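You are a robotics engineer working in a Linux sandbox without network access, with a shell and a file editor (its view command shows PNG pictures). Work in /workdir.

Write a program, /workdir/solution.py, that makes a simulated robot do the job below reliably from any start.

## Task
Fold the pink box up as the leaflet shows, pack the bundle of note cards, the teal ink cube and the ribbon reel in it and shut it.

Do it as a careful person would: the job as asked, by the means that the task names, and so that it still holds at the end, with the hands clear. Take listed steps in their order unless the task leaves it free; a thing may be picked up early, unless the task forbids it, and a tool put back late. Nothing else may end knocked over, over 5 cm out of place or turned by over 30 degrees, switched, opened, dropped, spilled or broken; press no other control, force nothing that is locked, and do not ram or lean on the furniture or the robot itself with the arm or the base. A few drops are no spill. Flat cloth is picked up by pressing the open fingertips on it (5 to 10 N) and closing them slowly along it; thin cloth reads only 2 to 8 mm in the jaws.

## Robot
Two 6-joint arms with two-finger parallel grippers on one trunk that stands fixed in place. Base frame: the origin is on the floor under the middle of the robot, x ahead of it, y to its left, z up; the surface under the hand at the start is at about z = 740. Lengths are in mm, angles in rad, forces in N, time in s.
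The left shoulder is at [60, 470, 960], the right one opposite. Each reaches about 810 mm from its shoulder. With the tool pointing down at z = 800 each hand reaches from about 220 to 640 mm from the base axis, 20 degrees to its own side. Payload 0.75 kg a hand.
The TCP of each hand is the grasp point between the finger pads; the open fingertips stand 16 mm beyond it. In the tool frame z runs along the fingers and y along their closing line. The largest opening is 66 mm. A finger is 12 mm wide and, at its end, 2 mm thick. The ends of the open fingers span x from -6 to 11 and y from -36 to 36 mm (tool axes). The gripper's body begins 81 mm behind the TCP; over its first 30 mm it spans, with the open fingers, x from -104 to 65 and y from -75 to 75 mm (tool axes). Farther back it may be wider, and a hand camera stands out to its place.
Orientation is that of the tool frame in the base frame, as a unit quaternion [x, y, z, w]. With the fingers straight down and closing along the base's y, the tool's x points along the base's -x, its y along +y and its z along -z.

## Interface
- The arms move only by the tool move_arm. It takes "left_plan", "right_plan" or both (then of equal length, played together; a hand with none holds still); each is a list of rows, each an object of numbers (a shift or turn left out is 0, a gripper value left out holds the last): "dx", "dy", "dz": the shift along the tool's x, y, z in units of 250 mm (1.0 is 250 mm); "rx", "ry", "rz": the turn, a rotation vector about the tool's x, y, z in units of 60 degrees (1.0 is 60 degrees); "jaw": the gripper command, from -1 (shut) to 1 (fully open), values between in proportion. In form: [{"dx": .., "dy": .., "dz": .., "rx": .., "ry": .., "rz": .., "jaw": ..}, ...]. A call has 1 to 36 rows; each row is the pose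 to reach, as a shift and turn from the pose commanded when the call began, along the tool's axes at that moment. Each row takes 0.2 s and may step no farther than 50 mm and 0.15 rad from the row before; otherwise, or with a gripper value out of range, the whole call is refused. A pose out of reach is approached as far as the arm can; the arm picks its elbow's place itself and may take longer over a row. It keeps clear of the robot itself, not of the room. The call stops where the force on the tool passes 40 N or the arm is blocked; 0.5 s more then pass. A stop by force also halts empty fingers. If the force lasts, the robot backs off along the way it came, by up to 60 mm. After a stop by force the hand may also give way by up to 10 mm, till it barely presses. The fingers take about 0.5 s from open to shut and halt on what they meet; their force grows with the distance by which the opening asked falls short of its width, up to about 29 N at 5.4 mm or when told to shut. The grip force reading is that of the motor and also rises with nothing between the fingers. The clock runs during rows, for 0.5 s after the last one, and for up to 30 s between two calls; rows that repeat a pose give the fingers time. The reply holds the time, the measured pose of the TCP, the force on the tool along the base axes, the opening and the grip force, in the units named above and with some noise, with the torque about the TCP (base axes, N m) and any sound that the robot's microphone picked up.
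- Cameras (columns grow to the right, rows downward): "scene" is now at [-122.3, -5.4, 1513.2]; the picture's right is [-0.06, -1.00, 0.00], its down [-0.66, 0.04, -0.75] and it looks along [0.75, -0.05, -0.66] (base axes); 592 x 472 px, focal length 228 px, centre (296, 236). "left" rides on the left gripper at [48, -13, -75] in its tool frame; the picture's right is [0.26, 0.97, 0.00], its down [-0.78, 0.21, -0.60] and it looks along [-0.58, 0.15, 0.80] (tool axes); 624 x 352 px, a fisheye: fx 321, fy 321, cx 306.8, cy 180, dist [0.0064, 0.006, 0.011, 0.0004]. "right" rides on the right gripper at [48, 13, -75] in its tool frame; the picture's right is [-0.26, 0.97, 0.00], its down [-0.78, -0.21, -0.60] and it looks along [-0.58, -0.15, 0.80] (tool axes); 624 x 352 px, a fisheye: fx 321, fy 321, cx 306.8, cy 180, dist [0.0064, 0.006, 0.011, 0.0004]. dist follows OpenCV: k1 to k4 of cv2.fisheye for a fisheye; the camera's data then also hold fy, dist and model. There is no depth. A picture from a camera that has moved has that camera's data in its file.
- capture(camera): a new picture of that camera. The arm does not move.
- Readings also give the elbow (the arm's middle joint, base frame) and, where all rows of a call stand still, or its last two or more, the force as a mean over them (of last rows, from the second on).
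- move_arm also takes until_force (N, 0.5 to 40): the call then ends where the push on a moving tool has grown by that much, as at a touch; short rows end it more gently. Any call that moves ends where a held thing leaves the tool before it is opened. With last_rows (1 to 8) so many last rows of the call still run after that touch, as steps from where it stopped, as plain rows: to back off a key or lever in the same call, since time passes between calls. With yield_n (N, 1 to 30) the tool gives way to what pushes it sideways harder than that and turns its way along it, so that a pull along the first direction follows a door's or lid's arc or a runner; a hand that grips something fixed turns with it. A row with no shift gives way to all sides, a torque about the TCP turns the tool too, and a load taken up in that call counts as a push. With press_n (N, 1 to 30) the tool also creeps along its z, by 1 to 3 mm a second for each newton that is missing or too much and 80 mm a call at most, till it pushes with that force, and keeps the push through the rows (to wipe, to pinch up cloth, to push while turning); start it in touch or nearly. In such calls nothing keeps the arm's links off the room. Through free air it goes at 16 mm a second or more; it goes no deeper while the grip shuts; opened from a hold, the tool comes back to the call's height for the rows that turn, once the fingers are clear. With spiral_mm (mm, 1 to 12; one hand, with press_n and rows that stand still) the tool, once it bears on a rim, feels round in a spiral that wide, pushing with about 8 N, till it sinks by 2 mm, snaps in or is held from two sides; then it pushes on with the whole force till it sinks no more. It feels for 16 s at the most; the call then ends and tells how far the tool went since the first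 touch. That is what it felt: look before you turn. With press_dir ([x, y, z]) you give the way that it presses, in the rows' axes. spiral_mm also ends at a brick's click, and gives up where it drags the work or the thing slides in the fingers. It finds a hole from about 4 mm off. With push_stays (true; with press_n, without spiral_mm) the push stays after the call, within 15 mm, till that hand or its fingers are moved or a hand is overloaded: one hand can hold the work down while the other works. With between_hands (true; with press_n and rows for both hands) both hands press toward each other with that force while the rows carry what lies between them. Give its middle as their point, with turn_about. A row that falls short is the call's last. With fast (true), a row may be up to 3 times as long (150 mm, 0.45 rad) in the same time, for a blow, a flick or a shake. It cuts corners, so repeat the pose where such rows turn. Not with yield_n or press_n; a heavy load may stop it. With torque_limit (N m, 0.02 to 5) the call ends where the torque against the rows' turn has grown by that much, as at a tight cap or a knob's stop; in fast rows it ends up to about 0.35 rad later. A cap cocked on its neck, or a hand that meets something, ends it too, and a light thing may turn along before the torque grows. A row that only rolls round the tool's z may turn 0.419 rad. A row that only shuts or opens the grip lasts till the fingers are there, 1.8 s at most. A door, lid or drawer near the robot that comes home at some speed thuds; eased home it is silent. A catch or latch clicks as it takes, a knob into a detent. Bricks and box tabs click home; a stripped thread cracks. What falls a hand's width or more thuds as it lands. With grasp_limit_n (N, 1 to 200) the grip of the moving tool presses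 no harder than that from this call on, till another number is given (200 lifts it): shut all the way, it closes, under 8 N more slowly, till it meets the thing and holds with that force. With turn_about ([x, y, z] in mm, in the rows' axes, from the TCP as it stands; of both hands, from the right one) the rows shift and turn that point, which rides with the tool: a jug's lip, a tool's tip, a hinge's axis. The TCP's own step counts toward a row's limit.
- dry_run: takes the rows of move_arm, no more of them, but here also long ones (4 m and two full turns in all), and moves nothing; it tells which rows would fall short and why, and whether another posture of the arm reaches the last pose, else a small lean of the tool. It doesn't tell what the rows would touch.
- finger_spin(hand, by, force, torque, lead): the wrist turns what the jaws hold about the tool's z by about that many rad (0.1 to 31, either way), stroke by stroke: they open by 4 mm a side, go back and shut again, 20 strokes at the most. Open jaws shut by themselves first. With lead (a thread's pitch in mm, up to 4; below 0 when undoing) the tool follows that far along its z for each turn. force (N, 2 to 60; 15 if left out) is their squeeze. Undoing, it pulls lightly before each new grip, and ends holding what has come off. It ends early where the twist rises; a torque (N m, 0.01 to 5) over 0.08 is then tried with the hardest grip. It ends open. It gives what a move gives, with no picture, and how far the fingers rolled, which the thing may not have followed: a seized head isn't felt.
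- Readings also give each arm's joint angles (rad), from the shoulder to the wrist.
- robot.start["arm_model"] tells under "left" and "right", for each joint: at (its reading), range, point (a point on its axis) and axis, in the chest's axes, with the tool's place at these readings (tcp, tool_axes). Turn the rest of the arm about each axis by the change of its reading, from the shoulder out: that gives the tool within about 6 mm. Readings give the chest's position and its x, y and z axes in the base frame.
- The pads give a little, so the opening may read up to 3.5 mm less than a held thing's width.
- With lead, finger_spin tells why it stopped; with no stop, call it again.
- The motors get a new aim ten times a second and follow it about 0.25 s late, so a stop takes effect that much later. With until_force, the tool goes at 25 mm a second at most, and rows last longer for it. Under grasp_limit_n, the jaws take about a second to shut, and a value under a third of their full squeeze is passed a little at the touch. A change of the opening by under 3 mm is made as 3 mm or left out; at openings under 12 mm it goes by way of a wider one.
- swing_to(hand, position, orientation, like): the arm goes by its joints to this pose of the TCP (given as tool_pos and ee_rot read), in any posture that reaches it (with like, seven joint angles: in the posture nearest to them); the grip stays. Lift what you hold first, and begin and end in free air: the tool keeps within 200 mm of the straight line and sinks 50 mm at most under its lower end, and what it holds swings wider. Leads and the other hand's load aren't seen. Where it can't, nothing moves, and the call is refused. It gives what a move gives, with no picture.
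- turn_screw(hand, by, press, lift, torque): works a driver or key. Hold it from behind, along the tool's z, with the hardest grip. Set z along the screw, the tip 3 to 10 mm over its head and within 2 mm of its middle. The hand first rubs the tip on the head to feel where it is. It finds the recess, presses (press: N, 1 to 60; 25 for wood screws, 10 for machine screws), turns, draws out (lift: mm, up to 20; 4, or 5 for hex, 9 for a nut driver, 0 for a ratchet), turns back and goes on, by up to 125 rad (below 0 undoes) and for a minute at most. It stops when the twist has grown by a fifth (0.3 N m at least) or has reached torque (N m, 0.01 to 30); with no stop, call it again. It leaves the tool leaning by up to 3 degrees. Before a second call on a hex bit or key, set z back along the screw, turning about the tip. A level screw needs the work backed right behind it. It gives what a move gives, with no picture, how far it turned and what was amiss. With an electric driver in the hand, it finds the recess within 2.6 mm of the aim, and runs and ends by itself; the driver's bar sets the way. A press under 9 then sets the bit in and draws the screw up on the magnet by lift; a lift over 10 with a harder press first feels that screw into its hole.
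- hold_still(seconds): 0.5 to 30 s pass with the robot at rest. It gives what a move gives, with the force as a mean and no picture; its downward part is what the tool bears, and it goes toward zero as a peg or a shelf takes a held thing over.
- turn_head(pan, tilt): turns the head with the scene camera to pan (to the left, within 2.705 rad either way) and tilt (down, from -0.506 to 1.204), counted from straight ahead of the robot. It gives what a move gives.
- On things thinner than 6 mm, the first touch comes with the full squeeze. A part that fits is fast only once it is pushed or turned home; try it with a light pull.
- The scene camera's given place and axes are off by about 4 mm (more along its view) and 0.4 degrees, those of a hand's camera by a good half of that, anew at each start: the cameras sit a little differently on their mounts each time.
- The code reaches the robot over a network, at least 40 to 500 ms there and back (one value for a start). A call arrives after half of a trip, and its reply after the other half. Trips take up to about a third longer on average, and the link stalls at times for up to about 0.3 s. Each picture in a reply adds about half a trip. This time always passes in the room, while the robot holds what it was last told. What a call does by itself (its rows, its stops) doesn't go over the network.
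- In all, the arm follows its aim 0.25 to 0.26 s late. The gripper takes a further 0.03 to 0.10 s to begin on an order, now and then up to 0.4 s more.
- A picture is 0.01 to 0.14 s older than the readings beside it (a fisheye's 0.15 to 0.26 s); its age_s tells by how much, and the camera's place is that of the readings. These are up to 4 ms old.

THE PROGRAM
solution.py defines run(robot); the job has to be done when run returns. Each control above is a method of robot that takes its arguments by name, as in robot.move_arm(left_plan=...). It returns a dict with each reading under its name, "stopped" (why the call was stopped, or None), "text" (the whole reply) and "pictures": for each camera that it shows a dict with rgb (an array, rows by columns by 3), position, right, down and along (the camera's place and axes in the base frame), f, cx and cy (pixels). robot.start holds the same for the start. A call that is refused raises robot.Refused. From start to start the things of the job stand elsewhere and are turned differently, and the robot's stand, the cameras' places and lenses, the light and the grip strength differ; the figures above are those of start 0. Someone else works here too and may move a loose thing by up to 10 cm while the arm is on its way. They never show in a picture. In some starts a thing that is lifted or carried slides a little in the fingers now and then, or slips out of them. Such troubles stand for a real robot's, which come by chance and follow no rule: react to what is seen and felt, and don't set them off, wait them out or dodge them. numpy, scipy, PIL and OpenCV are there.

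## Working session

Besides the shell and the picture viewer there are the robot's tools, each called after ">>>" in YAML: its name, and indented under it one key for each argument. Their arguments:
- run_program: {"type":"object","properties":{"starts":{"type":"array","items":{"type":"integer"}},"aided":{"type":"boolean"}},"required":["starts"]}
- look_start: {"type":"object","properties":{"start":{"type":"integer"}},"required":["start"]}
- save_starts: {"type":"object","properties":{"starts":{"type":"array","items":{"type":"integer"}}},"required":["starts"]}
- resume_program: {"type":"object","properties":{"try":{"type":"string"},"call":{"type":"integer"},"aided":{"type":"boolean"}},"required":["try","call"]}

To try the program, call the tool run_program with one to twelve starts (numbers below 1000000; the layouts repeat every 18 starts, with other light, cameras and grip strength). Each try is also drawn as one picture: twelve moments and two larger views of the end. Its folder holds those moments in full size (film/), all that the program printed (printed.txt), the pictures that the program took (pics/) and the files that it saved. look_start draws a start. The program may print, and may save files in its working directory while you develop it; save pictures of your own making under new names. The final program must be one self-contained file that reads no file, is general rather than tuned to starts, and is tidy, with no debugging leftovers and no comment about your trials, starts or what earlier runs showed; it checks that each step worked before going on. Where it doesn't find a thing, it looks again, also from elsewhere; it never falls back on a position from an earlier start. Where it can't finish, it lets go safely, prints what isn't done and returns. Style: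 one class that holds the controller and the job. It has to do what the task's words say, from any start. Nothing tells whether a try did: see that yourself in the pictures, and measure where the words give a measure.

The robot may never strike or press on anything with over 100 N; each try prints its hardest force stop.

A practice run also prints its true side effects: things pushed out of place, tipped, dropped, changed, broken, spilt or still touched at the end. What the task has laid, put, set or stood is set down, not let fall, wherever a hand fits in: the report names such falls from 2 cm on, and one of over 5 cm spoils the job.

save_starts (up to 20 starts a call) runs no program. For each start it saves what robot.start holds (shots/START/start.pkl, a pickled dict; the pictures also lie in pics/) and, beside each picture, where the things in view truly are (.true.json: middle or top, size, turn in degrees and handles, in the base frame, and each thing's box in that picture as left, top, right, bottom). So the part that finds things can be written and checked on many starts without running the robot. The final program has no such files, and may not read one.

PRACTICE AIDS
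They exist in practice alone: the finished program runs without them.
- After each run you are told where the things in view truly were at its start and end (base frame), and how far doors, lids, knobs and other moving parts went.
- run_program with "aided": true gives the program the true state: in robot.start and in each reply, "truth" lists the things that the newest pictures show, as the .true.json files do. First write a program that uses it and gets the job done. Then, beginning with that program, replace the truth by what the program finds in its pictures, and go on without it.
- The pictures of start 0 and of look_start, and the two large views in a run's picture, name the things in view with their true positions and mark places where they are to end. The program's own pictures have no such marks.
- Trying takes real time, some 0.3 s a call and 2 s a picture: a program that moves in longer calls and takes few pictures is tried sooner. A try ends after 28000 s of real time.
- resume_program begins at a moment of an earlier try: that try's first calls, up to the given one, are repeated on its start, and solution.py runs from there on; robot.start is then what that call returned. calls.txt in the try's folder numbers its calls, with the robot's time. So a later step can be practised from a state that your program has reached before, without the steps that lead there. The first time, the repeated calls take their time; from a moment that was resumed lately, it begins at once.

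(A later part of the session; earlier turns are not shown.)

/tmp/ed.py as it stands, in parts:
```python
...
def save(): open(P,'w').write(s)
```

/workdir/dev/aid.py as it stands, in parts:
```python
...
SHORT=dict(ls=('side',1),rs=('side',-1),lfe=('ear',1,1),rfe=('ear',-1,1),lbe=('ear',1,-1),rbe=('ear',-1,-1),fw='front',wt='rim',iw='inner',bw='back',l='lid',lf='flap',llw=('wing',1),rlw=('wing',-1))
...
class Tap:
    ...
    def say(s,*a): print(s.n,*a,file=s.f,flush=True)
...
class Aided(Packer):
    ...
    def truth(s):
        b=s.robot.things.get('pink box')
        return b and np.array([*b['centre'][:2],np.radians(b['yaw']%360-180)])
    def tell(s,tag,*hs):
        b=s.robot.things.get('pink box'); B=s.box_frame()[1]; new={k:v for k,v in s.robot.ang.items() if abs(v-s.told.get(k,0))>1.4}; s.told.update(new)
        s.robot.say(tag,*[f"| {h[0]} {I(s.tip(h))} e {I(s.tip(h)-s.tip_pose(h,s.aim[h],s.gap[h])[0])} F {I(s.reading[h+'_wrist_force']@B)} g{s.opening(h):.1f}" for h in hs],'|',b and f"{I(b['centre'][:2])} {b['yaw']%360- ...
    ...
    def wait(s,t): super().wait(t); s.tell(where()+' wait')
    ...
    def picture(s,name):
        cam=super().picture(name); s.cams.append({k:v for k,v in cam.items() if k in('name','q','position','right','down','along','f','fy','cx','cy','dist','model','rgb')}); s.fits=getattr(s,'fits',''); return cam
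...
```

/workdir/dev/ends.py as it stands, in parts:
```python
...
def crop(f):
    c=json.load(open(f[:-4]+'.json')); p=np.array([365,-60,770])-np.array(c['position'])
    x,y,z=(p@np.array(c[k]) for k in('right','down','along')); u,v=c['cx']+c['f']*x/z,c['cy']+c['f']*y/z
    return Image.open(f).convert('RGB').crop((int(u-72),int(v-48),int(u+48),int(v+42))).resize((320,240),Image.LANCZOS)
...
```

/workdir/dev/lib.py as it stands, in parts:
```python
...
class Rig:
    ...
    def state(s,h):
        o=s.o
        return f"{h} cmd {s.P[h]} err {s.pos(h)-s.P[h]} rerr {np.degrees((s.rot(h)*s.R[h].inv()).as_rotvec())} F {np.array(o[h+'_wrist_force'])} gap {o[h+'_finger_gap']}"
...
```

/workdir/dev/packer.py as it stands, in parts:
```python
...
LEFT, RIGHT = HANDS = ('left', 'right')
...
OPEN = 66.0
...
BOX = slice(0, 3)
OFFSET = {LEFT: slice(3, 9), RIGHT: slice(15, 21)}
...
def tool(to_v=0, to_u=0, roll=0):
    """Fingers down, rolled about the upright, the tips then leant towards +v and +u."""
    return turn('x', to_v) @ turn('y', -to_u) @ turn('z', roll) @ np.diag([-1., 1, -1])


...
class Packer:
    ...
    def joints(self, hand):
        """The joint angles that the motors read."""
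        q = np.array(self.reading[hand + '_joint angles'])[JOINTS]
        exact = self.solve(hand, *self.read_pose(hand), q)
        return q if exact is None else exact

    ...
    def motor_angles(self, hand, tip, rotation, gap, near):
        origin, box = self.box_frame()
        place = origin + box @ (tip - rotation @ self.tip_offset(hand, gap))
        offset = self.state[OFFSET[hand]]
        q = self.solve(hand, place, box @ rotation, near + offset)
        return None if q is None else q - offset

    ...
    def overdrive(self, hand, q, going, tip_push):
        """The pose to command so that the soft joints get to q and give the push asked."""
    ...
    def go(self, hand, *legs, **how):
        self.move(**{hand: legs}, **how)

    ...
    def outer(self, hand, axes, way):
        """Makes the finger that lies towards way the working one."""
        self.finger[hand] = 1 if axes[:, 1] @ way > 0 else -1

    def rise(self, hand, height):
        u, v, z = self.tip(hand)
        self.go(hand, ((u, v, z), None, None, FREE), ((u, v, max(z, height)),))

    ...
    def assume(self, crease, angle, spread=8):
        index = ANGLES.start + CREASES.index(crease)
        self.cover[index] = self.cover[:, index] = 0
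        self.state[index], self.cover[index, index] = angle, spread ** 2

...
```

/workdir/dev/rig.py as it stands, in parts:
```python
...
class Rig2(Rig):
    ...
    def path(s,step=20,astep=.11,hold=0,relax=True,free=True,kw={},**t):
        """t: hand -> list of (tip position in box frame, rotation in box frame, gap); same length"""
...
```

```bash
cd /workdir; head -30 runs/088_start152/printed.txt | cut -c1-260; ls runs/088_start152/pics; python3 - <<'E'
from PIL import Image
import glob
fs=sorted(glob.glob('runs/088_start152/pics/*.png'))[-3:]
S=Image.new('RGB',(1248,352+500))
for f in fs:
    im=Image.open(f).convert('RGB')
    if 'scene' in f: S.paste(im.crop((220,190,420,290)).resize((1000,500),Image.LANCZOS),(0,352))
    else: S.paste(im,(0 if 'left' in f else 624,0))
S.save('/tmp/t.png')
E
```

```text
t: 1341.7
left_tool_pos: [345.6, -41.1, 824.5]
left_ee_rot: [-0.028, 0.982, -0.09, 0.161]
left_wrist_force: [-0.4, 2.8, -0.2]
left_wrist_torque: [0.09, -0.04, -0.05]
left_finger_gap: 66.1
left_gripper_force: 0.1
left_joint angles: [1.136, 0.775, 0.0, 1.215, -0.29, 0.874, 1.349]
left_elbow: [165.9, 241.1, 1133.0]
right_tool_pos: [353.9, -155.7, 818.4]
right_ee_rot: [-0.008, 0.908, 0.419, -0.009]
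right_wrist_force: [0.5, -2.2, -0.1]
right_wrist_torque: [-0.02, 0.06, -0.05]
right_finger_gap: 66.1
right_gripper_force: 0.1
right_joint angles: [0.497, 0.449, 0.0, 2.147, 1.51, 0.749, -0.813]
right_elbow: [222.0, -382.0, 1204.0]
left joints allow a turn about the tool's z of: [4.363, -1.571]
chest position: [0.0, -0.1, 960.0]
chest axes: [[1.0, 0.0, 0.0], [0.0, 1.0, 0.0], [0.0, 0.0, 1.0]]
head pan, tilt: [-0.141, 0.735]
{'lf': 109.9, 'l': 79.3, 'bw': 86.4, 'wt': 79.6, 'iw': 99.5, 'lbe': 89.3, 'fw': 89.6, 'rbe': 89.4, 'rfe': 89.6, 'lfe': 89.6, 'rlw': 90.3, 'rs': 89.9}
pink box {'name': 'pink box', 'centre': [343.0, -81.0, 741.0], 'size': [183.0, 163.0, 3.0], 'yaw': -178.0, 'tilt': 0, 'foot_top_z': [740.0, 743.0]}
bundle of note cards {'name': 'bundle of note cards', 'centre': [373.0, -69.0, 751.0], 'size': [52.0, 80.0, 16.0], 'yaw': -179.0, 'tilt': 0, 'foot_top_z': [743.0, 759.0]}
inside {'name': 'pink box inside', 'top': [343.0, -83.0, 743.0], 'size': [156.0, 126.0], 'yaw': -178.0}
teal ink cube {'name': 'teal ink cube', 'centre': [308.0, -51.0, 751.0], 'size': [34.0, 34.0, 17.0], 'yaw': -177.0, 'tilt': 0, 'foot_top_z': [743.0, 760.0]}
ribbon reel {'name': 'ribbon reel', 'centre': [312.0, -106.0, 751.0], 'size': [46.0, 46.0, 16.0], 'yaw': -166.0, 'tilt': 0, 'foot_top_z': [743.0, 759.0]}
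lid flap {'name': 'pink box lid flap', 'centre': [341.0, -20.0, 810.0], 'handles': [[341.0, -22.0, 795.0]], 'moves': 'turns', 'axis': [-1.0, -0.03, 0.0], 'pivot': [341.0, -18.0, 832.0], 'now': 109.9, 'shut_open': [90.0, 0.0]}
lid {'name': 'pink box lid', 'centre': [343.0, -92.0, 813.0], 'moves': 'turns', 'axis': [-1.0, -0.03, 0.0], 'pivot': [345.0, -166.0, 794.0], 'now': 79.3, 'shut_open': [90.0, 0.0]}
back wall {'name': 'pink box back wall', 'centre': [345.0, -164.0, 768.0], 'moves': 'turns', 'axis': [-1.0, -0.03, 0.0], 'pivot': [345.0, -163.0, 741.0], 'now': 86.4, 'shut_open': [90.0, 0.0]}
588_scene.json
588_scene.png
589_left.json
589_left.png
590_right.json
590_right.png
```

View /tmp/t.png

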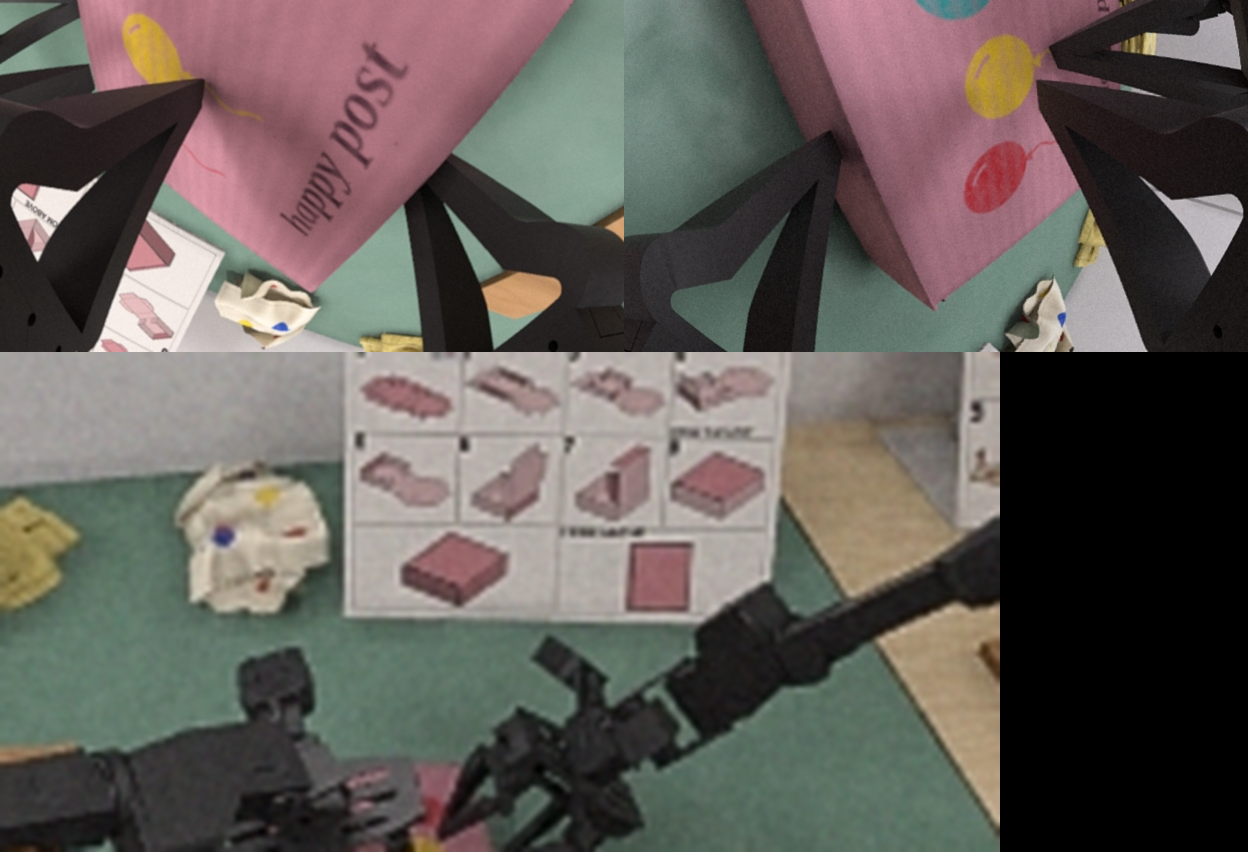

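```bash
cd /workdir; cat > dev/at527.py <<'E'
from aid import *
def prep(robot):
    s=Aided(robot); s.picture('scene'); s.state[BOX]=s.truth()
    s.cover[BOX,BOX]=np.diag([2,2,.01])**2
    for k,n in SHORT.items(): s.assume(n,s.robot.ang.get(k,89),1)
    for h,tip,axes in ((LEFT,(0,65,62),tool(-13,18)),(RIGHT,(0,-44,86),tool(48))):
        s.outer(h,axes,(0,1,0)); q=s.joints(h)
        s.state[OFFSET[h]]=q*0; s.state[OFFSET[h]]=s.motor_angles(h,np.array(tip,float),axes,OPEN,q)-q
        s.command[h]=s.overdrive(h,q,np.zeros(6),np.zeros(3)); s.robot.say(h,s.state[OFFSET[h]]*57.3)
    return s
E
cat > solution.py <<'E'
import sys; sys.path.insert(0,'/workdir/dev')
from at527 import *
def run(robot):
    s=prep(robot)
    for leg in ((0, 76, 66),), ((0, 80, 85),), ((0, 80, 105),), ((0, 80, 125),):
        s.go(LEFT,leg,step=6); s.picture(LEFT); s.picture(RIGHT); s.tell('x',LEFT)
    s.wait(3); s.picture(LEFT); s.tell('x',LEFT)
    print(open('log.txt').read())
E
```

```text
(no output)
```

>>> resume_program:
  try: "087_start152"
  call: 527
  aided: true

```text
start 152: the program ran to its end; ended at 1359 s after 15 calls; force stops 0; side effects: order box lid is still touched; order box flap is still touched; picture: runs/089_start152/film.png
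truly, at the start (base frame, mm): pink box middle [418.0, -72.0, 741.0], turned 173.0 degrees; bundle of note cards middle [489.0, 217.0, 757.0], turned -92.0 degrees; pink box inside top [418.0, -74.0, 743.0], turned 173.0 degrees; teal ink cube middle [397.0, 220.0, 757.0], turned -92.0 degrees; ribbon reel middle [321.0, 222.0, 757.0], turned -92.0 degrees; pink box right side middle [300.0, -58.0, 741.0], turned to 0.0 degrees (shut 90.0, open 0.0); pink box right front ear middle [313.0, 49.0, 741.0], turned to -0.0 degrees (shut 90.0, open 0.0); order board middle [411.0, 220.0, 744.0], turned -92.0 degrees; pink box front wall middle [431.0, 36.0, 741.0], turned to -0.0 degrees (shut 90.0, open 0.0); pink box right back ear middle [288.0, -165.0, 741.0], turned to 0.0 degrees (shut 90.0, open 0.0); pink box wall top middle [434.0, 65.0, 741.0], turned to -0.0 degrees (shut 90.0, open 0.0); pink box back wall middle [405.0, -179.0, 741.0], turned to -0.0 degrees (shut 90.0, open 0.0); pink box inner wall middle [438.0, 95.0, 741.0], turned to -0.0 degrees (shut 90.0, open 0.0); pink box left side middle [535.0, -86.0, 741.0], turned to 0.0 degrees (shut 90.0, open 0.0); pink box left front ear middle [548.0, 21.0, 741.0], turned to -0.0 degrees (shut 90.0, open 0.0); folded yellow t-shirt middle [431.0, 461.0, 792.0], turned -90.0 degrees
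truly, at the end (base frame, mm): pink box middle [342.0, -78.0, 741.0], turned -178.0 degrees; teal ink cube middle [308.0, -47.0, 751.0], turned -177.0 degrees; pink box lid flap middle [340.0, -25.0, 876.0], turned to 64.7 degrees (shut 90.0, open 0.0); pink box back wall middle [345.0, -163.0, 768.0], turned to 82.6 degrees (shut 90.0, open 0.0); pink box lid middle [343.0, -105.0, 840.0], turned to 60.2 degrees (shut 90.0, open 0.0); pink box wall top middle [340.0, 1.0, 795.0], turned to 79.6 degrees (shut 90.0, open 0.0); pink box right lid wing middle [256.0, -93.0, 826.0], turned to 90.3 degrees (shut 90.0, open 0.0); pink box inner wall middle [340.0, -3.0, 770.0], turned to 99.5 degrees (shut 90.0, open 0.0); pink box front wall middle [340.0, 4.0, 768.0], turned to 89.6 degrees (shut 90.0, open 0.0); pink box right side middle [250.0, -81.0, 768.0], turned to 89.9 degrees (shut 90.0, open 0.0); pink box right front ear middle [277.0, -1.0, 768.0], turned to 89.6 degrees (shut 90.0, open 0.0); order board middle [411.0, 220.0, 744.0], turned -92.0 degrees; pink box leaflet middle [735.0, -310.0, 873.0], turned -99.0 degrees
truly, parts that move: pink box right side turns from 90 (shut) to 0 (open) degrees: 0 at the start, 0 to 89.9 on the way, 89.9 at the end; pink box right front ear turns from 90 (shut) to 0 (open) degrees: -0 at the start, -0 to 89.6 on the way, 89.6 at the end; pink box front wall turns from 90 (shut) to 0 (open) degrees: -0 at the start, -0 to 89.6 on the way, 89.6 at the end; pink box right back ear turns from 90 (shut) to 0 (open) degrees: 0 at the start, 0 to 89.5 on the way, 89.2 at the end; pink box wall top turns from 90 (shut) to 0 (open) degrees: -0 at the start, -0 to 79.6 on the way, 79.6 at the end; pink box back wall turns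 from 90 (shut) to 0 (open) degrees: -0 at the start, -0 to 88.4 on the way, 82.6 at the end; pink box inner wall turns from 90 (shut) to 0 (open) degrees: -0 at the start, -0 to 99.5 on the way, 99.5 at the end; pink box left side turns from 90 (shut) to 0 (open) degrees: 0 at the start, 0 to 0 on the way, 0 at the end
1 left [ 0.3 -1.   2.   0.7 -2.8  1.2]
1 right [ 0.4 -0.   0.8 -0.5 -1.3 -0.8]
2  | l -1 73 65 e -1 -3 -1 F 2 -5 -1 g66.1 | 342 -81 2 lf=98 l=76 bw=88 wt=80 rbe=90 rlw=90 rs=90
4 x | l -1 73 65 e -1 -3 -1 F 2 -5 -1 g66.1 | 342 -81 2 fw=90
5  | l -2 80 85 e -1 -0 -0 F -2 6 -2 g66.1 | 342 -80 2 lf=79 l=72 bw=86
7 x | l -2 80 85 e -1 -0 -0 F -2 6 -2 g66.1 | 342 -80 2 iw=100 rfe=90
8  | l -0 80 104 e -0 -0 -1 F -3 6 -3 g66.1 | 342 -80 2 lf=71 l=66
10 x | l -0 80 104 e -0 -0 -1 F -3 6 -3 g66.1 | 342 -80 2 
11  | l -0 81 124 e -0 1 -1 F -4 8 -4 g66.1 | 342 -78 2 lf=64 l=61 bw=83
13 x | l -0 81 124 e -0 1 -1 F -4 8 -4 g66.1 | 342 -78 2 
14  wait | 342 -78 2 
15 x | l -0 80 125 e -0 0 0 F -2 4 -2 g66.1 | 342 -78 2
```

```bash
cd /workdir; cat > solution.py <<'E'
import sys; sys.path.insert(0,'/workdir/dev')
from at527 import *
def run(robot):
    s=prep(robot)
    for v,z,lean in (70,61,-7),(77,62,-2),(80,63,3),(80,63,6),(80,75,6),(80,110,0):
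        s.go(LEFT,((0,v,z),tool(lean,18)),step=4); s.picture(LEFT); s.picture(RIGHT); s.tell('x',LEFT)
    s.wait(5); s.picture(LEFT); s.tell('x',LEFT)
    s.rise(RIGHT,130)
    s.wait(15); s.picture(LEFT); s.picture(RIGHT); s.tell('x',LEFT)
    print(open('log.txt').read())
E
cd dev; cat fk.py | head -40
```

```text
"""Offline check of reach and arm-to-arm clearance: python3 dev/fk.py START [LIMIT] [dx dy]"""
import sys,io,contextlib,traceback; sys.path.insert(0,'/workdir/dev')
from fake import Fake,H
import aid,body,packer,numpy as np; aid.FAKE.append(1)
from packer import *
for a in (GIVE,SAG,PLAY,LOAD_PLAY): a[:]=0
LIM=float(sys.argv[2]) if len(sys.argv)>2 else 25
D=np.array([float(x) for x in sys.argv[3:5]] or [0,0])
class F(Fake):
    worst={}; top={}; last={}
    def row(s):
        C={h:body.cloud(h,s.K[h].chain(s.q[h]),s.g[h]) for h in H}; d=body.dist(C['left'],C['right']); key=aid.where()
        if d[0]<LIM and d<s.worst.get(key,(99,)): s.worst[key]=d
        for h in H:
            if np.abs(s.q[h]-s.last.get(h,0)).max()<1e-4: continue
            s.last[h]=np.array(s.q[h]); q=np.array(s.q[h]); q=q[JOINTS] if len(q)>6 else q; k=(getattr(s,'step','')[-14:],h,key); o=s.top.get(k,(-9,9,0)); s.top[k]=(max(o[0],q[1]),min(o[1],q[2]),max(o[2],abs(q[5])))
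            z=C[h][0][:,2]-740; z[C[h][1]=='finger']=99; k=z.argmin()
            if z[k]<15 and z[k]<s.worst.get(h,(99,))[0]: s.worst[h]=(z[k],'low',str(C[h][1][k]),key)
class G(aid.Aided):
    def tell(s,*a): pass
    def look(s,*h): s.unsure.clear()
    def let_go(s): Packer.let_go(s)
    def survey(s):
        if not s.state[0]: s.state[BOX]=s.truth()
        for h in HANDS: s.park(h)
    def find(s): s.survey(); s.first_place=tuple(D+FIRST_PLACE)
    def feel(s,h,u,v,height=0,force=5): s.go(h,((u,v,height+10),)); s.go(h,((u,v,height),None,None,(0,0,-force))); return height
    land=feel
    def check_grip(s,*a): pass
    def shove(s,h,*l,step=5): s.go(h,*l,step=step)
    def press(s,h,f): s.clicks=2; super().press(h,f)
    def picture(s,n): return None
    def spot(s,name,cam,near=None):
        t=s.robot.things[name]; o,B=s.box_frame(); return ((t['centre']-o)@B)[:2],(t['yaw']-s.state[2]*57.3)%180-90
    def seek(s,name):
        s.k=not getattr(s,'k',True); r=super().seek(name); return ((0,0),0) if s.k else r
    def attempt(s,title,step,details):
        f.step=f'{title}{details}'
        try: step(*details)
        except Trouble as e: print(title,[(x.name,x.lineno) for x in traceback.extract_tb(e.__traceback__)][1:],e,file=sys.stderr)
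```

>>> resume_program:
  try: "087_start152"
  call: 527
  aided: true

```text
start 152: the program ran to its end; ended at 1385 s after 25 calls; force stops 0; side effects: order box flap is still touched; picture: runs/090_start152/film.png
truly, at the start (base frame, mm): pink box middle [418.0, -72.0, 741.0], turned 173.0 degrees; bundle of note cards middle [489.0, 217.0, 757.0], turned -92.0 degrees; pink box inside top [418.0, -74.0, 743.0], turned 173.0 degrees; teal ink cube middle [397.0, 220.0, 757.0], turned -92.0 degrees; ribbon reel middle [321.0, 222.0, 757.0], turned -92.0 degrees; pink box right side middle [300.0, -58.0, 741.0], turned to 0.0 degrees (shut 90.0, open 0.0); pink box right front ear middle [313.0, 49.0, 741.0], turned to -0.0 degrees (shut 90.0, open 0.0); order board middle [411.0, 220.0, 744.0], turned -92.0 degrees; pink box front wall middle [431.0, 36.0, 741.0], turned to -0.0 degrees (shut 90.0, open 0.0); pink box right back ear middle [288.0, -165.0, 741.0], turned to 0.0 degrees (shut 90.0, open 0.0); pink box wall top middle [434.0, 65.0, 741.0], turned to -0.0 degrees (shut 90.0, open 0.0); pink box back wall middle [405.0, -179.0, 741.0], turned to -0.0 degrees (shut 90.0, open 0.0); pink box inner wall middle [438.0, 95.0, 741.0], turned to -0.0 degrees (shut 90.0, open 0.0); pink box left side middle [535.0, -86.0, 741.0], turned to 0.0 degrees (shut 90.0, open 0.0); pink box left front ear middle [548.0, 21.0, 741.0], turned to -0.0 degrees (shut 90.0, open 0.0); folded yellow t-shirt middle [431.0, 461.0, 792.0], turned -90.0 degrees
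truly, at the end (base frame, mm): pink box middle [340.0, -71.0, 741.0], turned -179.0 degrees; pink box lid flap middle [338.0, -1.0, 841.0], turned to 67.6 degrees (shut 90.0, open 0.0); pink box lid middle [341.0, -87.0, 826.0], turned to 70.9 degrees (shut 90.0, open 0.0); pink box back wall middle [342.0, -154.0, 768.0], turned to 85.1 degrees (shut 90.0, open 0.0); pink box right lid wing middle [253.0, -77.0, 808.0], turned to 90.2 degrees (shut 90.0, open 0.0); pink box left lid wing middle [428.0, -73.0, 808.0], turned to 89.5 degrees (shut 90.0, open 0.0); pink box right back ear middle [280.0, -151.0, 768.0], turned to 89.3 degrees (shut 90.0, open 0.0); pink box right side middle [249.0, -73.0, 768.0], turned to 89.8 degrees (shut 90.0, open 0.0); order board middle [411.0, 220.0, 744.0], turned -92.0 degrees; pink box leaflet middle [735.0, -310.0, 873.0], turned -99.0 degrees
truly, parts that move: pink box right side turns from 90 (shut) to 0 (open) degrees: 0 at the start, 0 to 89.9 on the way, 89.8 at the end; pink box right front ear turns from 90 (shut) to 0 (open) degrees: -0 at the start, -0 to -0 on the way, -0 at the end; pink box front wall turns from 90 (shut) to 0 (open) degrees: -0 at the start, -0 to -0 on the way, -0 at the end; pink box right back ear turns from 90 (shut) to 0 (open) degrees: 0 at the start, 0 to 90 on the way, 89.3 at the end; pink box wall top turns from 90 (shut) to 0 (open) degrees: -0 at the start, -0 to 79.6 on the way, 79.6 at the end; pink box back wall turns from 90 (shut) to 0 (open) degrees: -0 at the start, -0 to 90.5 on the way, 85.1 at the end; pink box inner wall turns from 90 (shut) to 0 (open) degrees: -0 at the start, -0 to -0 on the way, -0 at the end; pink box left side turns from 90 (shut) to 0 (open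) degrees: 0 at the start, 0 to 88.7 on the way, 88.7 at the end
1 left [ 0.3 -1.   2.   0.7 -2.8  1.2]
1 right [ 0.4 -0.   0.8 -0.5 -1.3 -0.8]
2  | l 0 67 64 e 0 -3 3 F 3 -7 1 g66.1 | 343 -81 2 lf=108 l=82 bw=87 wt=80 rbe=89 rlw=90 rs=90
4 x | l 0 67 64 e 0 -3 3 F 3 -7 1 g66.1 | 343 -81 2 
5  | l -0 72 71 e -0 -5 9 F -5 12 3 g66.1 | 342 -80 2 l=77 bw=90
7 x | l -0 72 71 e -0 -5 9 F -5 12 3 g66.1 | 342 -80 2 ls=89
8  | l 0 71 78 e 0 -9 15 F 4 -16 10 g66.1 | 342 -79 2 lf=107
10 x | l 0 71 78 e 0 -9 15 F 4 -16 10 g66.1 | 342 -79 2 
11  | l 0 70 83 e 0 -10 20 F 6 -18 13 g66.1 | 342 -79 2 l=74
13 x | l 0 70 83 e 0 -10 20 F 6 -18 13 g66.1 | 342 -79 2 
14  | l 2 77 89 e 2 -3 14 F 6 -15 9 g66.1 | 342 -71 1 lf=104 l=72
16 x | l 2 77 89 e 2 -3 14 F 6 -15 9 g66.1 | 342 -71 1 
17  | l -2 83 102 e -2 3 -8 F 4 -8 1 g66.1 | 340 -71 1 lf=68 bw=85
19 x | l -2 83 102 e -2 3 -8 F 4 -8 1 g66.1 | 340 -71 1 
20  wait | 340 -71 1 
21 x | l -2 84 102 e -2 4 -8 F 3 -6 0 g66.1 | 340 -71 1 
22 >rise:458 | r -2 -42 129 e -1 1 -1 F 7 3 -2 g65.8 | 340 -71 1 
23  wait | 340 -71 1 
25 x | l -2 84 102 e -2 4 -8 F -1 -1 0 g66.1 | 340 -71 1 llw=90
```

```bash
cd /workdir; cat > solution.py <<'E'
import sys; sys.path.insert(0,'/workdir/dev')
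from at527 import *
def run(robot):
    s=prep(robot)
    for v,z,lean,gap in (69,61,-11,52),(76,61,-7,40),(80,60,-2,32),(80,58,0,32),(80,75,0,32),(80,110,0,32):
        s.go(LEFT,((0,v,z),tool(lean,18),gap),step=4); s.picture(LEFT); s.picture(RIGHT); s.tell('x',LEFT,RIGHT)
    s.wait(5); s.picture(LEFT); s.tell('x',LEFT)
    s.rise(RIGHT,130)
    s.wait(15); s.picture(LEFT); s.picture(RIGHT); s.tell('x',LEFT)
    print(open('log.txt').read())
E
cd dev; sed -n 40,80p fk.py; timeout 500 python3 fk.py 8 25 2>&1 | tail -30
```

```text
        except Trouble as e: print(title,[(x.name,x.lineno) for x in traceback.extract_tb(e.__traceback__)][1:],e,file=sys.stderr)
        return True
packer.SECOND_PLACE=tuple(D+SECOND_PLACE)
f=F(int(sys.argv[1]))
import json
for c in ('left','right'): f.start['truth']+=json.load(open(f'/workdir/shots/{int(sys.argv[1])%18}/pics/000_{c}.true.json'))['things']
with contextlib.redirect_stdout(io.StringIO()): G(f).run()
for k,v in f.worst.items(): print(k,round(v[0]),*v[1:])
print('fake done',f.calls,'calls',round(f.t),'s')
for k,v in f.top.items():
    if v[0]>1.1 or v[1]<.5 or v[2]>2.85: print('   reach',*k,*np.round(v,3))
front>lift>stroke:822 24 finger eye
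front>lift>stroke:824 24 finger eye
fake done 336 calls 873 s
```

>>> resume_program:
  try: "087_start152"
  call: 527
  aided: true

```text
start 152: the program ran to its end; ended at 1386 s after 25 calls; force stops 0; side effects: order box lid is still touched; order box flap is still touched; picture: runs/091_start152/film.png
truly, at the start (base frame, mm): pink box middle [418.0, -72.0, 741.0], turned 173.0 degrees; bundle of note cards middle [489.0, 217.0, 757.0], turned -92.0 degrees; pink box inside top [418.0, -74.0, 743.0], turned 173.0 degrees; teal ink cube middle [397.0, 220.0, 757.0], turned -92.0 degrees; ribbon reel middle [321.0, 222.0, 757.0], turned -92.0 degrees; pink box right side middle [300.0, -58.0, 741.0], turned to 0.0 degrees (shut 90.0, open 0.0); pink box right front ear middle [313.0, 49.0, 741.0], turned to -0.0 degrees (shut 90.0, open 0.0); order board middle [411.0, 220.0, 744.0], turned -92.0 degrees; pink box front wall middle [431.0, 36.0, 741.0], turned to -0.0 degrees (shut 90.0, open 0.0); pink box right back ear middle [288.0, -165.0, 741.0], turned to 0.0 degrees (shut 90.0, open 0.0); pink box wall top middle [434.0, 65.0, 741.0], turned to -0.0 degrees (shut 90.0, open 0.0); pink box back wall middle [405.0, -179.0, 741.0], turned to -0.0 degrees (shut 90.0, open 0.0); pink box inner wall middle [438.0, 95.0, 741.0], turned to -0.0 degrees (shut 90.0, open 0.0); pink box left side middle [535.0, -86.0, 741.0], turned to 0.0 degrees (shut 90.0, open 0.0); pink box left front ear middle [548.0, 21.0, 741.0], turned to -0.0 degrees (shut 90.0, open 0.0); folded yellow t-shirt middle [431.0, 461.0, 792.0], turned -90.0 degrees
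truly, at the end (base frame, mm): pink box middle [340.0, -48.0, 741.0], turned -179.0 degrees; pink box lid flap middle [339.0, -1.0, 849.0], turned to 129.8 degrees (shut 90.0, open 0.0); pink box lid middle [340.0, -64.0, 833.0], turned to 61.2 degrees (shut 90.0, open 0.0); pink box wall top middle [339.0, 31.0, 795.0], turned to 79.6 degrees (shut 90.0, open 0.0); pink box back wall middle [341.0, -130.0, 768.0], turned to 89.1 degrees (shut 90.0, open 0.0); pink box right lid wing middle [253.0, -52.0, 816.0], turned to 90.3 degrees (shut 90.0, open 0.0); pink box inner wall middle [339.0, 27.0, 770.0], turned to 99.5 degrees (shut 90.0, open 0.0); pink box left lid wing middle [427.0, -49.0, 816.0], turned to 89.5 degrees (shut 90.0, open 0.0); pink box right back ear middle [279.0, -127.0, 768.0], turned to 89.6 degrees (shut 90.0, open 0.0); pink box right side middle [248.0, -49.0, 768.0], turned to 89.8 degrees (shut 90.0, open 0.0); order board middle [411.0, 220.0, 744.0], turned -92.0 degrees; pink box leaflet middle [735.0, -310.0, 873.0], turned -99.0 degrees
truly, parts that move: pink box right side turns from 90 (shut) to 0 (open) degrees: 0 at the start, 0 to 89.9 on the way, 89.8 at the end; pink box right front ear turns from 90 (shut) to 0 (open) degrees: -0 at the start, -0 to -0 on the way, -0 at the end; pink box front wall turns from 90 (shut) to 0 (open) degrees: -0 at the start, -0 to -0 on the way, -0 at the end; pink box right back ear turns from 90 (shut) to 0 (open) degrees: 0 at the start, 0 to 90.1 on the way, 89.6 at the end; pink box wall top turns from 90 (shut) to 0 (open) degrees: -0 at the start, -0 to 79.6 on the way, 79.6 at the end; pink box back wall turns from 90 (shut) to 0 (open) degrees: -0 at the start, -0 to 90.5 on the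 way, 89.1 at the end; pink box inner wall turns from 90 (shut) to 0 (open) degrees: -0 at the start, -0 to 99.5 on the way, 99.5 at the end; pink box left side turns from 90 (shut) to 0 (open) degrees: 0 at the start, 0 to 0 on the way, 0 at the end
1 left [ 0.3 -1.   2.   0.7 -2.8  1.2]
1 right [ 0.4 -0.   0.8 -0.5 -1.3 -0.8]
2  | l -1 65 69 e -1 -4 8 F -2 4 2 g54.9 | 342 -78 2 lf=126 l=73 bw=90 wt=80 rbe=90 rlw=90 rs=90
4 x | l -1 65 69 e -1 -4 8 F -2 4 2 g54.9 | r -0 -44 86 e -0 0 -0 F 1 -2 -2 g65.8 | 342 -78 2 
5  | l -0 70 75 e -0 -6 14 F 3 -10 6 g53.8 | 342 -72 2 lf=128 l=71
7 x | l -0 70 75 e -0 -6 14 F 3 -10 6 g53.8 | r -0 -44 86 e -0 0 0 F 1 -0 -0 g65.8 | 342 -71 2 
8  | l -1 77 82 e -1 -3 22 F -3 4 9 g55.2 | 341 -64 3 l=69
10 x | l -1 77 82 e -1 -3 22 F -3 4 9 g55.2 | r -0 -44 86 e -0 0 0 F 1 -0 0 g65.8 | 341 -64 3 
11  | l -1 82 80 e -1 2 22 F -6 11 12 g57.7 | 341 -63 2 lf=123 l=72
13 x | l -1 82 80 e -1 2 22 F -6 11 12 g57.7 | r -1 -44 86 e -1 0 0 F 0 -0 -1 g65.8 | 341 -63 2 
14  | l 1 88 88 e 1 8 13 F -4 9 8 g53.2 | 341 -56 2 l=69
16 x | l 1 88 88 e 1 8 13 F -4 9 8 g53.2 | r -1 -43 87 e -1 1 1 F -0 -1 -1 g65.8 | 341 -56 2 
17  | l -1 85 109 e -1 5 -1 F 1 -5 5 g38.9 | 339 -48 1 lf=130 l=61
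19 x | l -1 85 109 e -1 5 -1 F 1 -5 5 g38.9 | r -1 -43 87 e -1 1 1 F 1 -2 -0 g65.8 | 339 -48 1 
20  wait | 340 -48 1 
21 x | l -1 85 109 e -1 5 -1 F -0 1 4 g38.6 | 340 -48 1 
22 >rise:458 | r -2 -42 128 e -1 1 -2 F 6 2 -3 g65.8 | 340 -48 1 
23  wait | 340 -48 1 bw=89
25 x | l -0 85 110 e -0 5 -0 F -2 -1 3 g38.6 | 340 -48 1 llw=90
```

```bash
cd /workdir; ls runs/091_start152/pics | grep png | tr '\n' ' '; python3 - <<'E'
from PIL import Image
import glob
fs=sorted(glob.glob('runs/091_start152/pics/*_left.png')); rs=sorted(glob.glob('runs/091_start152/pics/*_right.png'))
S=Image.new('RGB',(1248,352*3))
for i,k in enumerate((0,3,5)):
    S.paste(Image.open(fs[k]).convert('RGB'),(0,352*i)); S.paste(Image.open(rs[k]).convert('RGB'),(624,352*i))
S.save('/tmp/t.png')
E
```

```text
589_scene.png 591_left.png 592_right.png 594_left.png 595_right.png 597_left.png 598_right.png 600_left.png 601_right.png 603_left.png 604_right.png 606_left.png 607_right.png 609_left.png 612_left.png 613_right.png 
```

View /tmp/t.png

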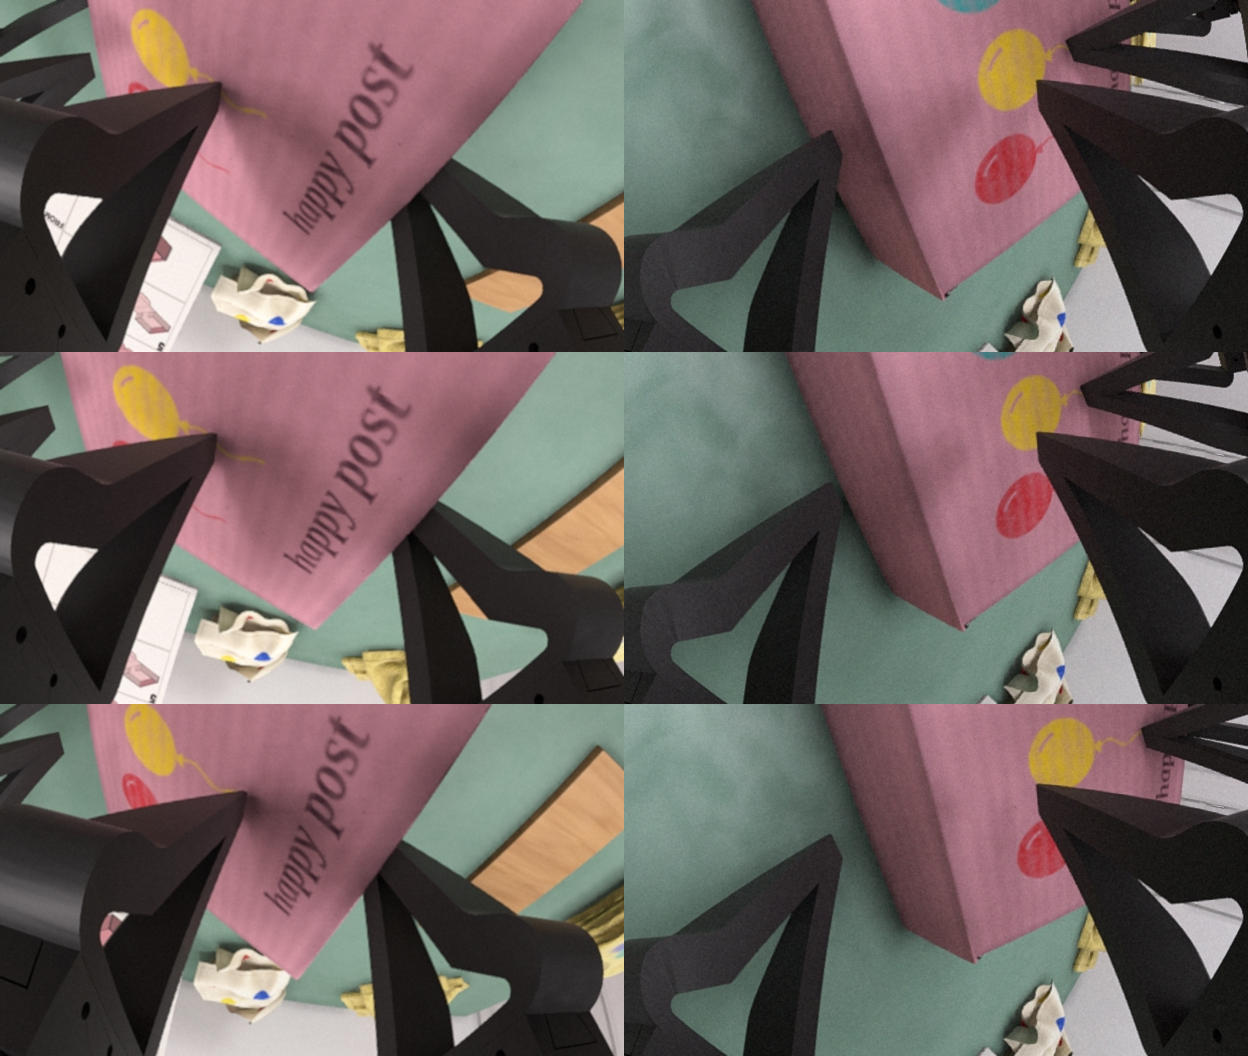

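View /workdir/runs/091_start152/film.png

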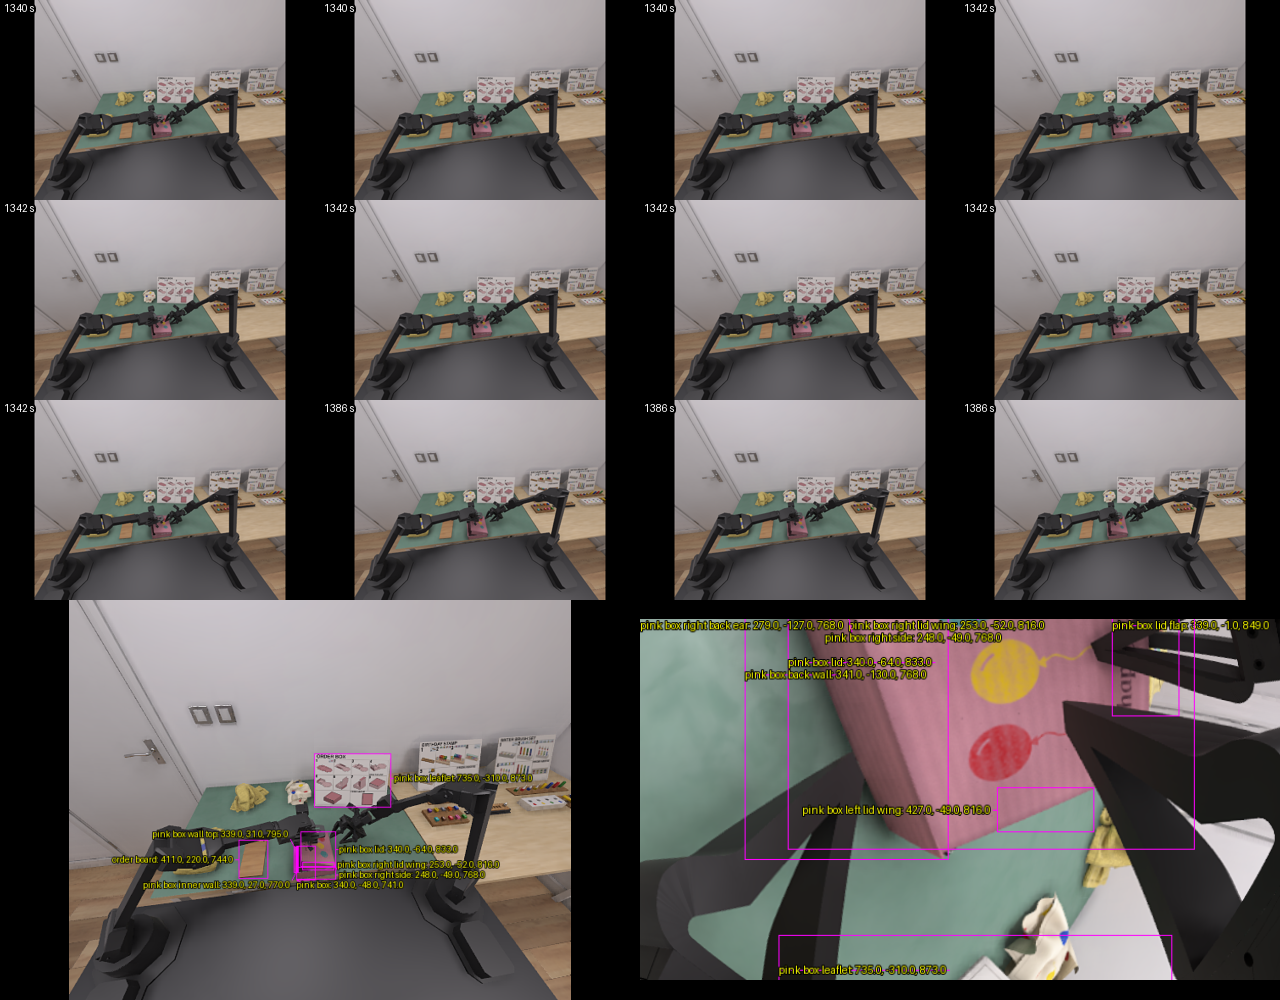

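```bash
cd /workdir; cat > solution.py <<'E'
import sys; sys.path.insert(0,'/workdir/dev')
from at527 import *
def see(s):
    s.picture(LEFT); s.picture(RIGHT); s.tell('x',LEFT,RIGHT)
def run(robot):
    s=prep(robot)
    for v,z in (71,62),(80,63):
        s.go(LEFT,((0,v,z),),step=4); see(s)
    for z,f in (72,0),(64,2),(59,4),(57,6):
        s.go(RIGHT,((0,-44,z),None,None,(0,0,-f)),step=4); see(s)
    s.go(LEFT,((0,82,110),),step=8); see(s)
    s.wait(5); see(s)
    s.rise(RIGHT,130)
    s.wait(15); see(s)
    print(''.join(l for l in open('log.txt')))
E
```

```text
(no output)
```

>>> resume_program:
  try: "087_start152"
  call: 527
  aided: true

```text
start 152: the program ran to its end; ended at 1389 s after 29 calls; force stops 0; side effects: none; picture: runs/092_start152/film.png
truly, at the start (base frame, mm): pink box middle [418.0, -72.0, 741.0], turned 173.0 degrees; bundle of note cards middle [489.0, 217.0, 757.0], turned -92.0 degrees; pink box inside top [418.0, -74.0, 743.0], turned 173.0 degrees; teal ink cube middle [397.0, 220.0, 757.0], turned -92.0 degrees; ribbon reel middle [321.0, 222.0, 757.0], turned -92.0 degrees; pink box right side middle [300.0, -58.0, 741.0], turned to 0.0 degrees (shut 90.0, open 0.0); pink box right front ear middle [313.0, 49.0, 741.0], turned to -0.0 degrees (shut 90.0, open 0.0); order board middle [411.0, 220.0, 744.0], turned -92.0 degrees; pink box front wall middle [431.0, 36.0, 741.0], turned to -0.0 degrees (shut 90.0, open 0.0); pink box right back ear middle [288.0, -165.0, 741.0], turned to 0.0 degrees (shut 90.0, open 0.0); pink box wall top middle [434.0, 65.0, 741.0], turned to -0.0 degrees (shut 90.0, open 0.0); pink box back wall middle [405.0, -179.0, 741.0], turned to -0.0 degrees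 (shut 90.0, open 0.0); pink box inner wall middle [438.0, 95.0, 741.0], turned to -0.0 degrees (shut 90.0, open 0.0); pink box left side middle [535.0, -86.0, 741.0], turned to 0.0 degrees (shut 90.0, open 0.0); pink box left front ear middle [548.0, 21.0, 741.0], turned to -0.0 degrees (shut 90.0, open 0.0); folded yellow t-shirt middle [431.0, 461.0, 792.0], turned -90.0 degrees
truly, at the end (base frame, mm): pink box wall top middle [339.0, 0.0, 795.0], turned to 79.6 degrees (shut 90.0, open 0.0); pink box back wall middle [344.0, -161.0, 768.0], turned to 87.4 degrees (shut 90.0, open 0.0); pink box lid middle [342.0, -86.0, 798.0], turned to 89.8 degrees (shut 90.0, open 0.0); pink box lid flap middle [339.0, -9.0, 780.0], turned to 89.5 degrees (shut 90.0, open 0.0); pink box inner wall middle [339.0, -4.0, 770.0], turned to 99.5 degrees (shut 90.0, open 0.0); pink box right back ear middle [282.0, -159.0, 768.0], turned to 89.5 degrees (shut 90.0, open 0.0); pink box front wall middle [339.0, 3.0, 768.0], turned to 89.6 degrees (shut 90.0, open 0.0); pink box right front ear middle [277.0, -2.0, 768.0], turned to 89.6 degrees (shut 90.0, open 0.0); pink box right lid wing middle [255.0, -85.0, 778.0], turned to 90.2 degrees (shut 90.0, open 0.0); pink box left side middle [433.0, -76.0, 768.0], turned to 89.0 degrees (shut 90.0, open 0.0); pink box right side middle [250.0, -82.0, 768.0], turned to 89.9 degrees (shut 90.0, open 0.0); order board middle [411.0, 220.0, 744.0], turned -92.0 degrees; pink box leaflet middle [735.0, -310.0, 873.0], turned -99.0 degrees
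truly, parts that move: pink box right side turns from 90 (shut) to 0 (open) degrees: 0 at the start, 0 to 89.9 on the way, 89.9 at the end; pink box right front ear turns from 90 (shut) to 0 (open) degrees: -0 at the start, -0 to 89.6 on the way, 89.6 at the end; pink box front wall turns from 90 (shut) to 0 (open) degrees: -0 at the start, -0 to 89.6 on the way, 89.6 at the end; pink box right back ear turns from 90 (shut) to 0 (open) degrees: 0 at the start, 0 to 89.5 on the way, 89.5 at the end; pink box wall top turns from 90 (shut) to 0 (open) degrees: -0 at the start, -0 to 79.6 on the way, 79.6 at the end; pink box back wall turns from 90 (shut) to 0 (open) degrees: -0 at the start, -0 to 88 on the way, 87.4 at the end; pink box inner wall turns from 90 (shut) to 0 (open) degrees: -0 at the start, -0 to 99.5 on the way, 99.5 at the end; pink box left side turns from 90 (shut) to 0 (open) degrees: 0 at the start, 0 to 89 on the way, 89 at the end
1 left [ 0.3 -1.   2.   0.7 -2.8  1.2]
1 right [ 0.4 -0.   0.8 -0.5 -1.3 -0.8]
2  | l -1 68 63 e -1 -3 1 F 4 -10 1 g66.1 | 342 -81 2 lf=106 l=78 bw=88 wt=80 rbe=90 rlw=90 rs=90
4 x | l -1 68 63 e -1 -3 1 F 4 -10 1 g66.1 | r -0 -44 86 e -0 0 -0 F 1 -2 -2 g65.8 | 342 -81 2 
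5  | l -2 77 64 e -2 -3 1 F 5 -13 1 g66.1 | 341 -79 2 lf=95
7 x | l -2 77 64 e -2 -3 1 F 5 -13 1 g66.1 | r -0 -44 86 e -0 0 0 F 1 -0 -0 g65.8 | 341 -79 2 fw=90
8  | r -0 -43 71 e -0 1 -1 F -1 1 -2 g65.8 | 341 -79 2 
10 x | l -2 78 64 e -2 -2 1 F 5 -12 -1 g66.1 | r -0 -43 71 e -0 1 -1 F -1 1 -2 g65.8 | 341 -79 2 
11  | r -1 -44 63 e -1 -0 -1 F -1 -1 7 g66.1 | 341 -79 2 
13 x | l -2 78 64 e -2 -2 1 F 3 -10 -1 g66.1 | r -1 -44 63 e -1 -0 -1 F -1 -1 7 g66.1 | 341 -79 2 
14  | r -1 -44 58 e -1 0 -1 F -9 -5 9 g66.1 | 341 -79 2 lf=92 l=85
16 x | l -2 78 63 e -2 -2 0 F 3 -8 -1 g66.1 | r -1 -44 58 e -1 0 -1 F -9 -5 9 g66.1 | 341 -79 2 iw=100 rfe=90
17  | r -0 -43 56 e -0 1 -1 F -2 -1 8 g66.1 | 341 -78 2 lf=90 l=88
19 x | l -2 79 63 e -2 -1 0 F 2 -6 -0 g66.1 | r -0 -43 56 e -0 1 -1 F -2 -1 8 g66.1 | 341 -78 2 
20  | l 0 82 109 e 0 0 -1 F 1 0 -0 g66.1 | 341 -79 2 
22 x | l 0 82 109 e 0 0 -1 F 1 0 -0 g66.1 | r -1 -43 56 e -1 1 -1 F -2 0 6 g66.1 | 341 -79 2 ls=89
23  wait | 341 -79 2 
25 x | l -0 82 109 e -0 -0 -1 F -1 -0 -2 g66.1 | r -1 -44 55 e -1 0 -2 F -1 0 7 g66.1 | 341 -79 2 
26 >rise:458 | r -2 -44 128 e -1 -0 -2 F -1 -1 -2 g65.8 | 341 -79 2 
27  wait | 341 -79 2 
29 x | l -0 82 110 e -0 -0 0 F 0 -1 -0 g66.1 | r -1 -43 130 e -0 0 -0 F 1 0 -2 g65.8 | 341 -79 2 llw=90
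```

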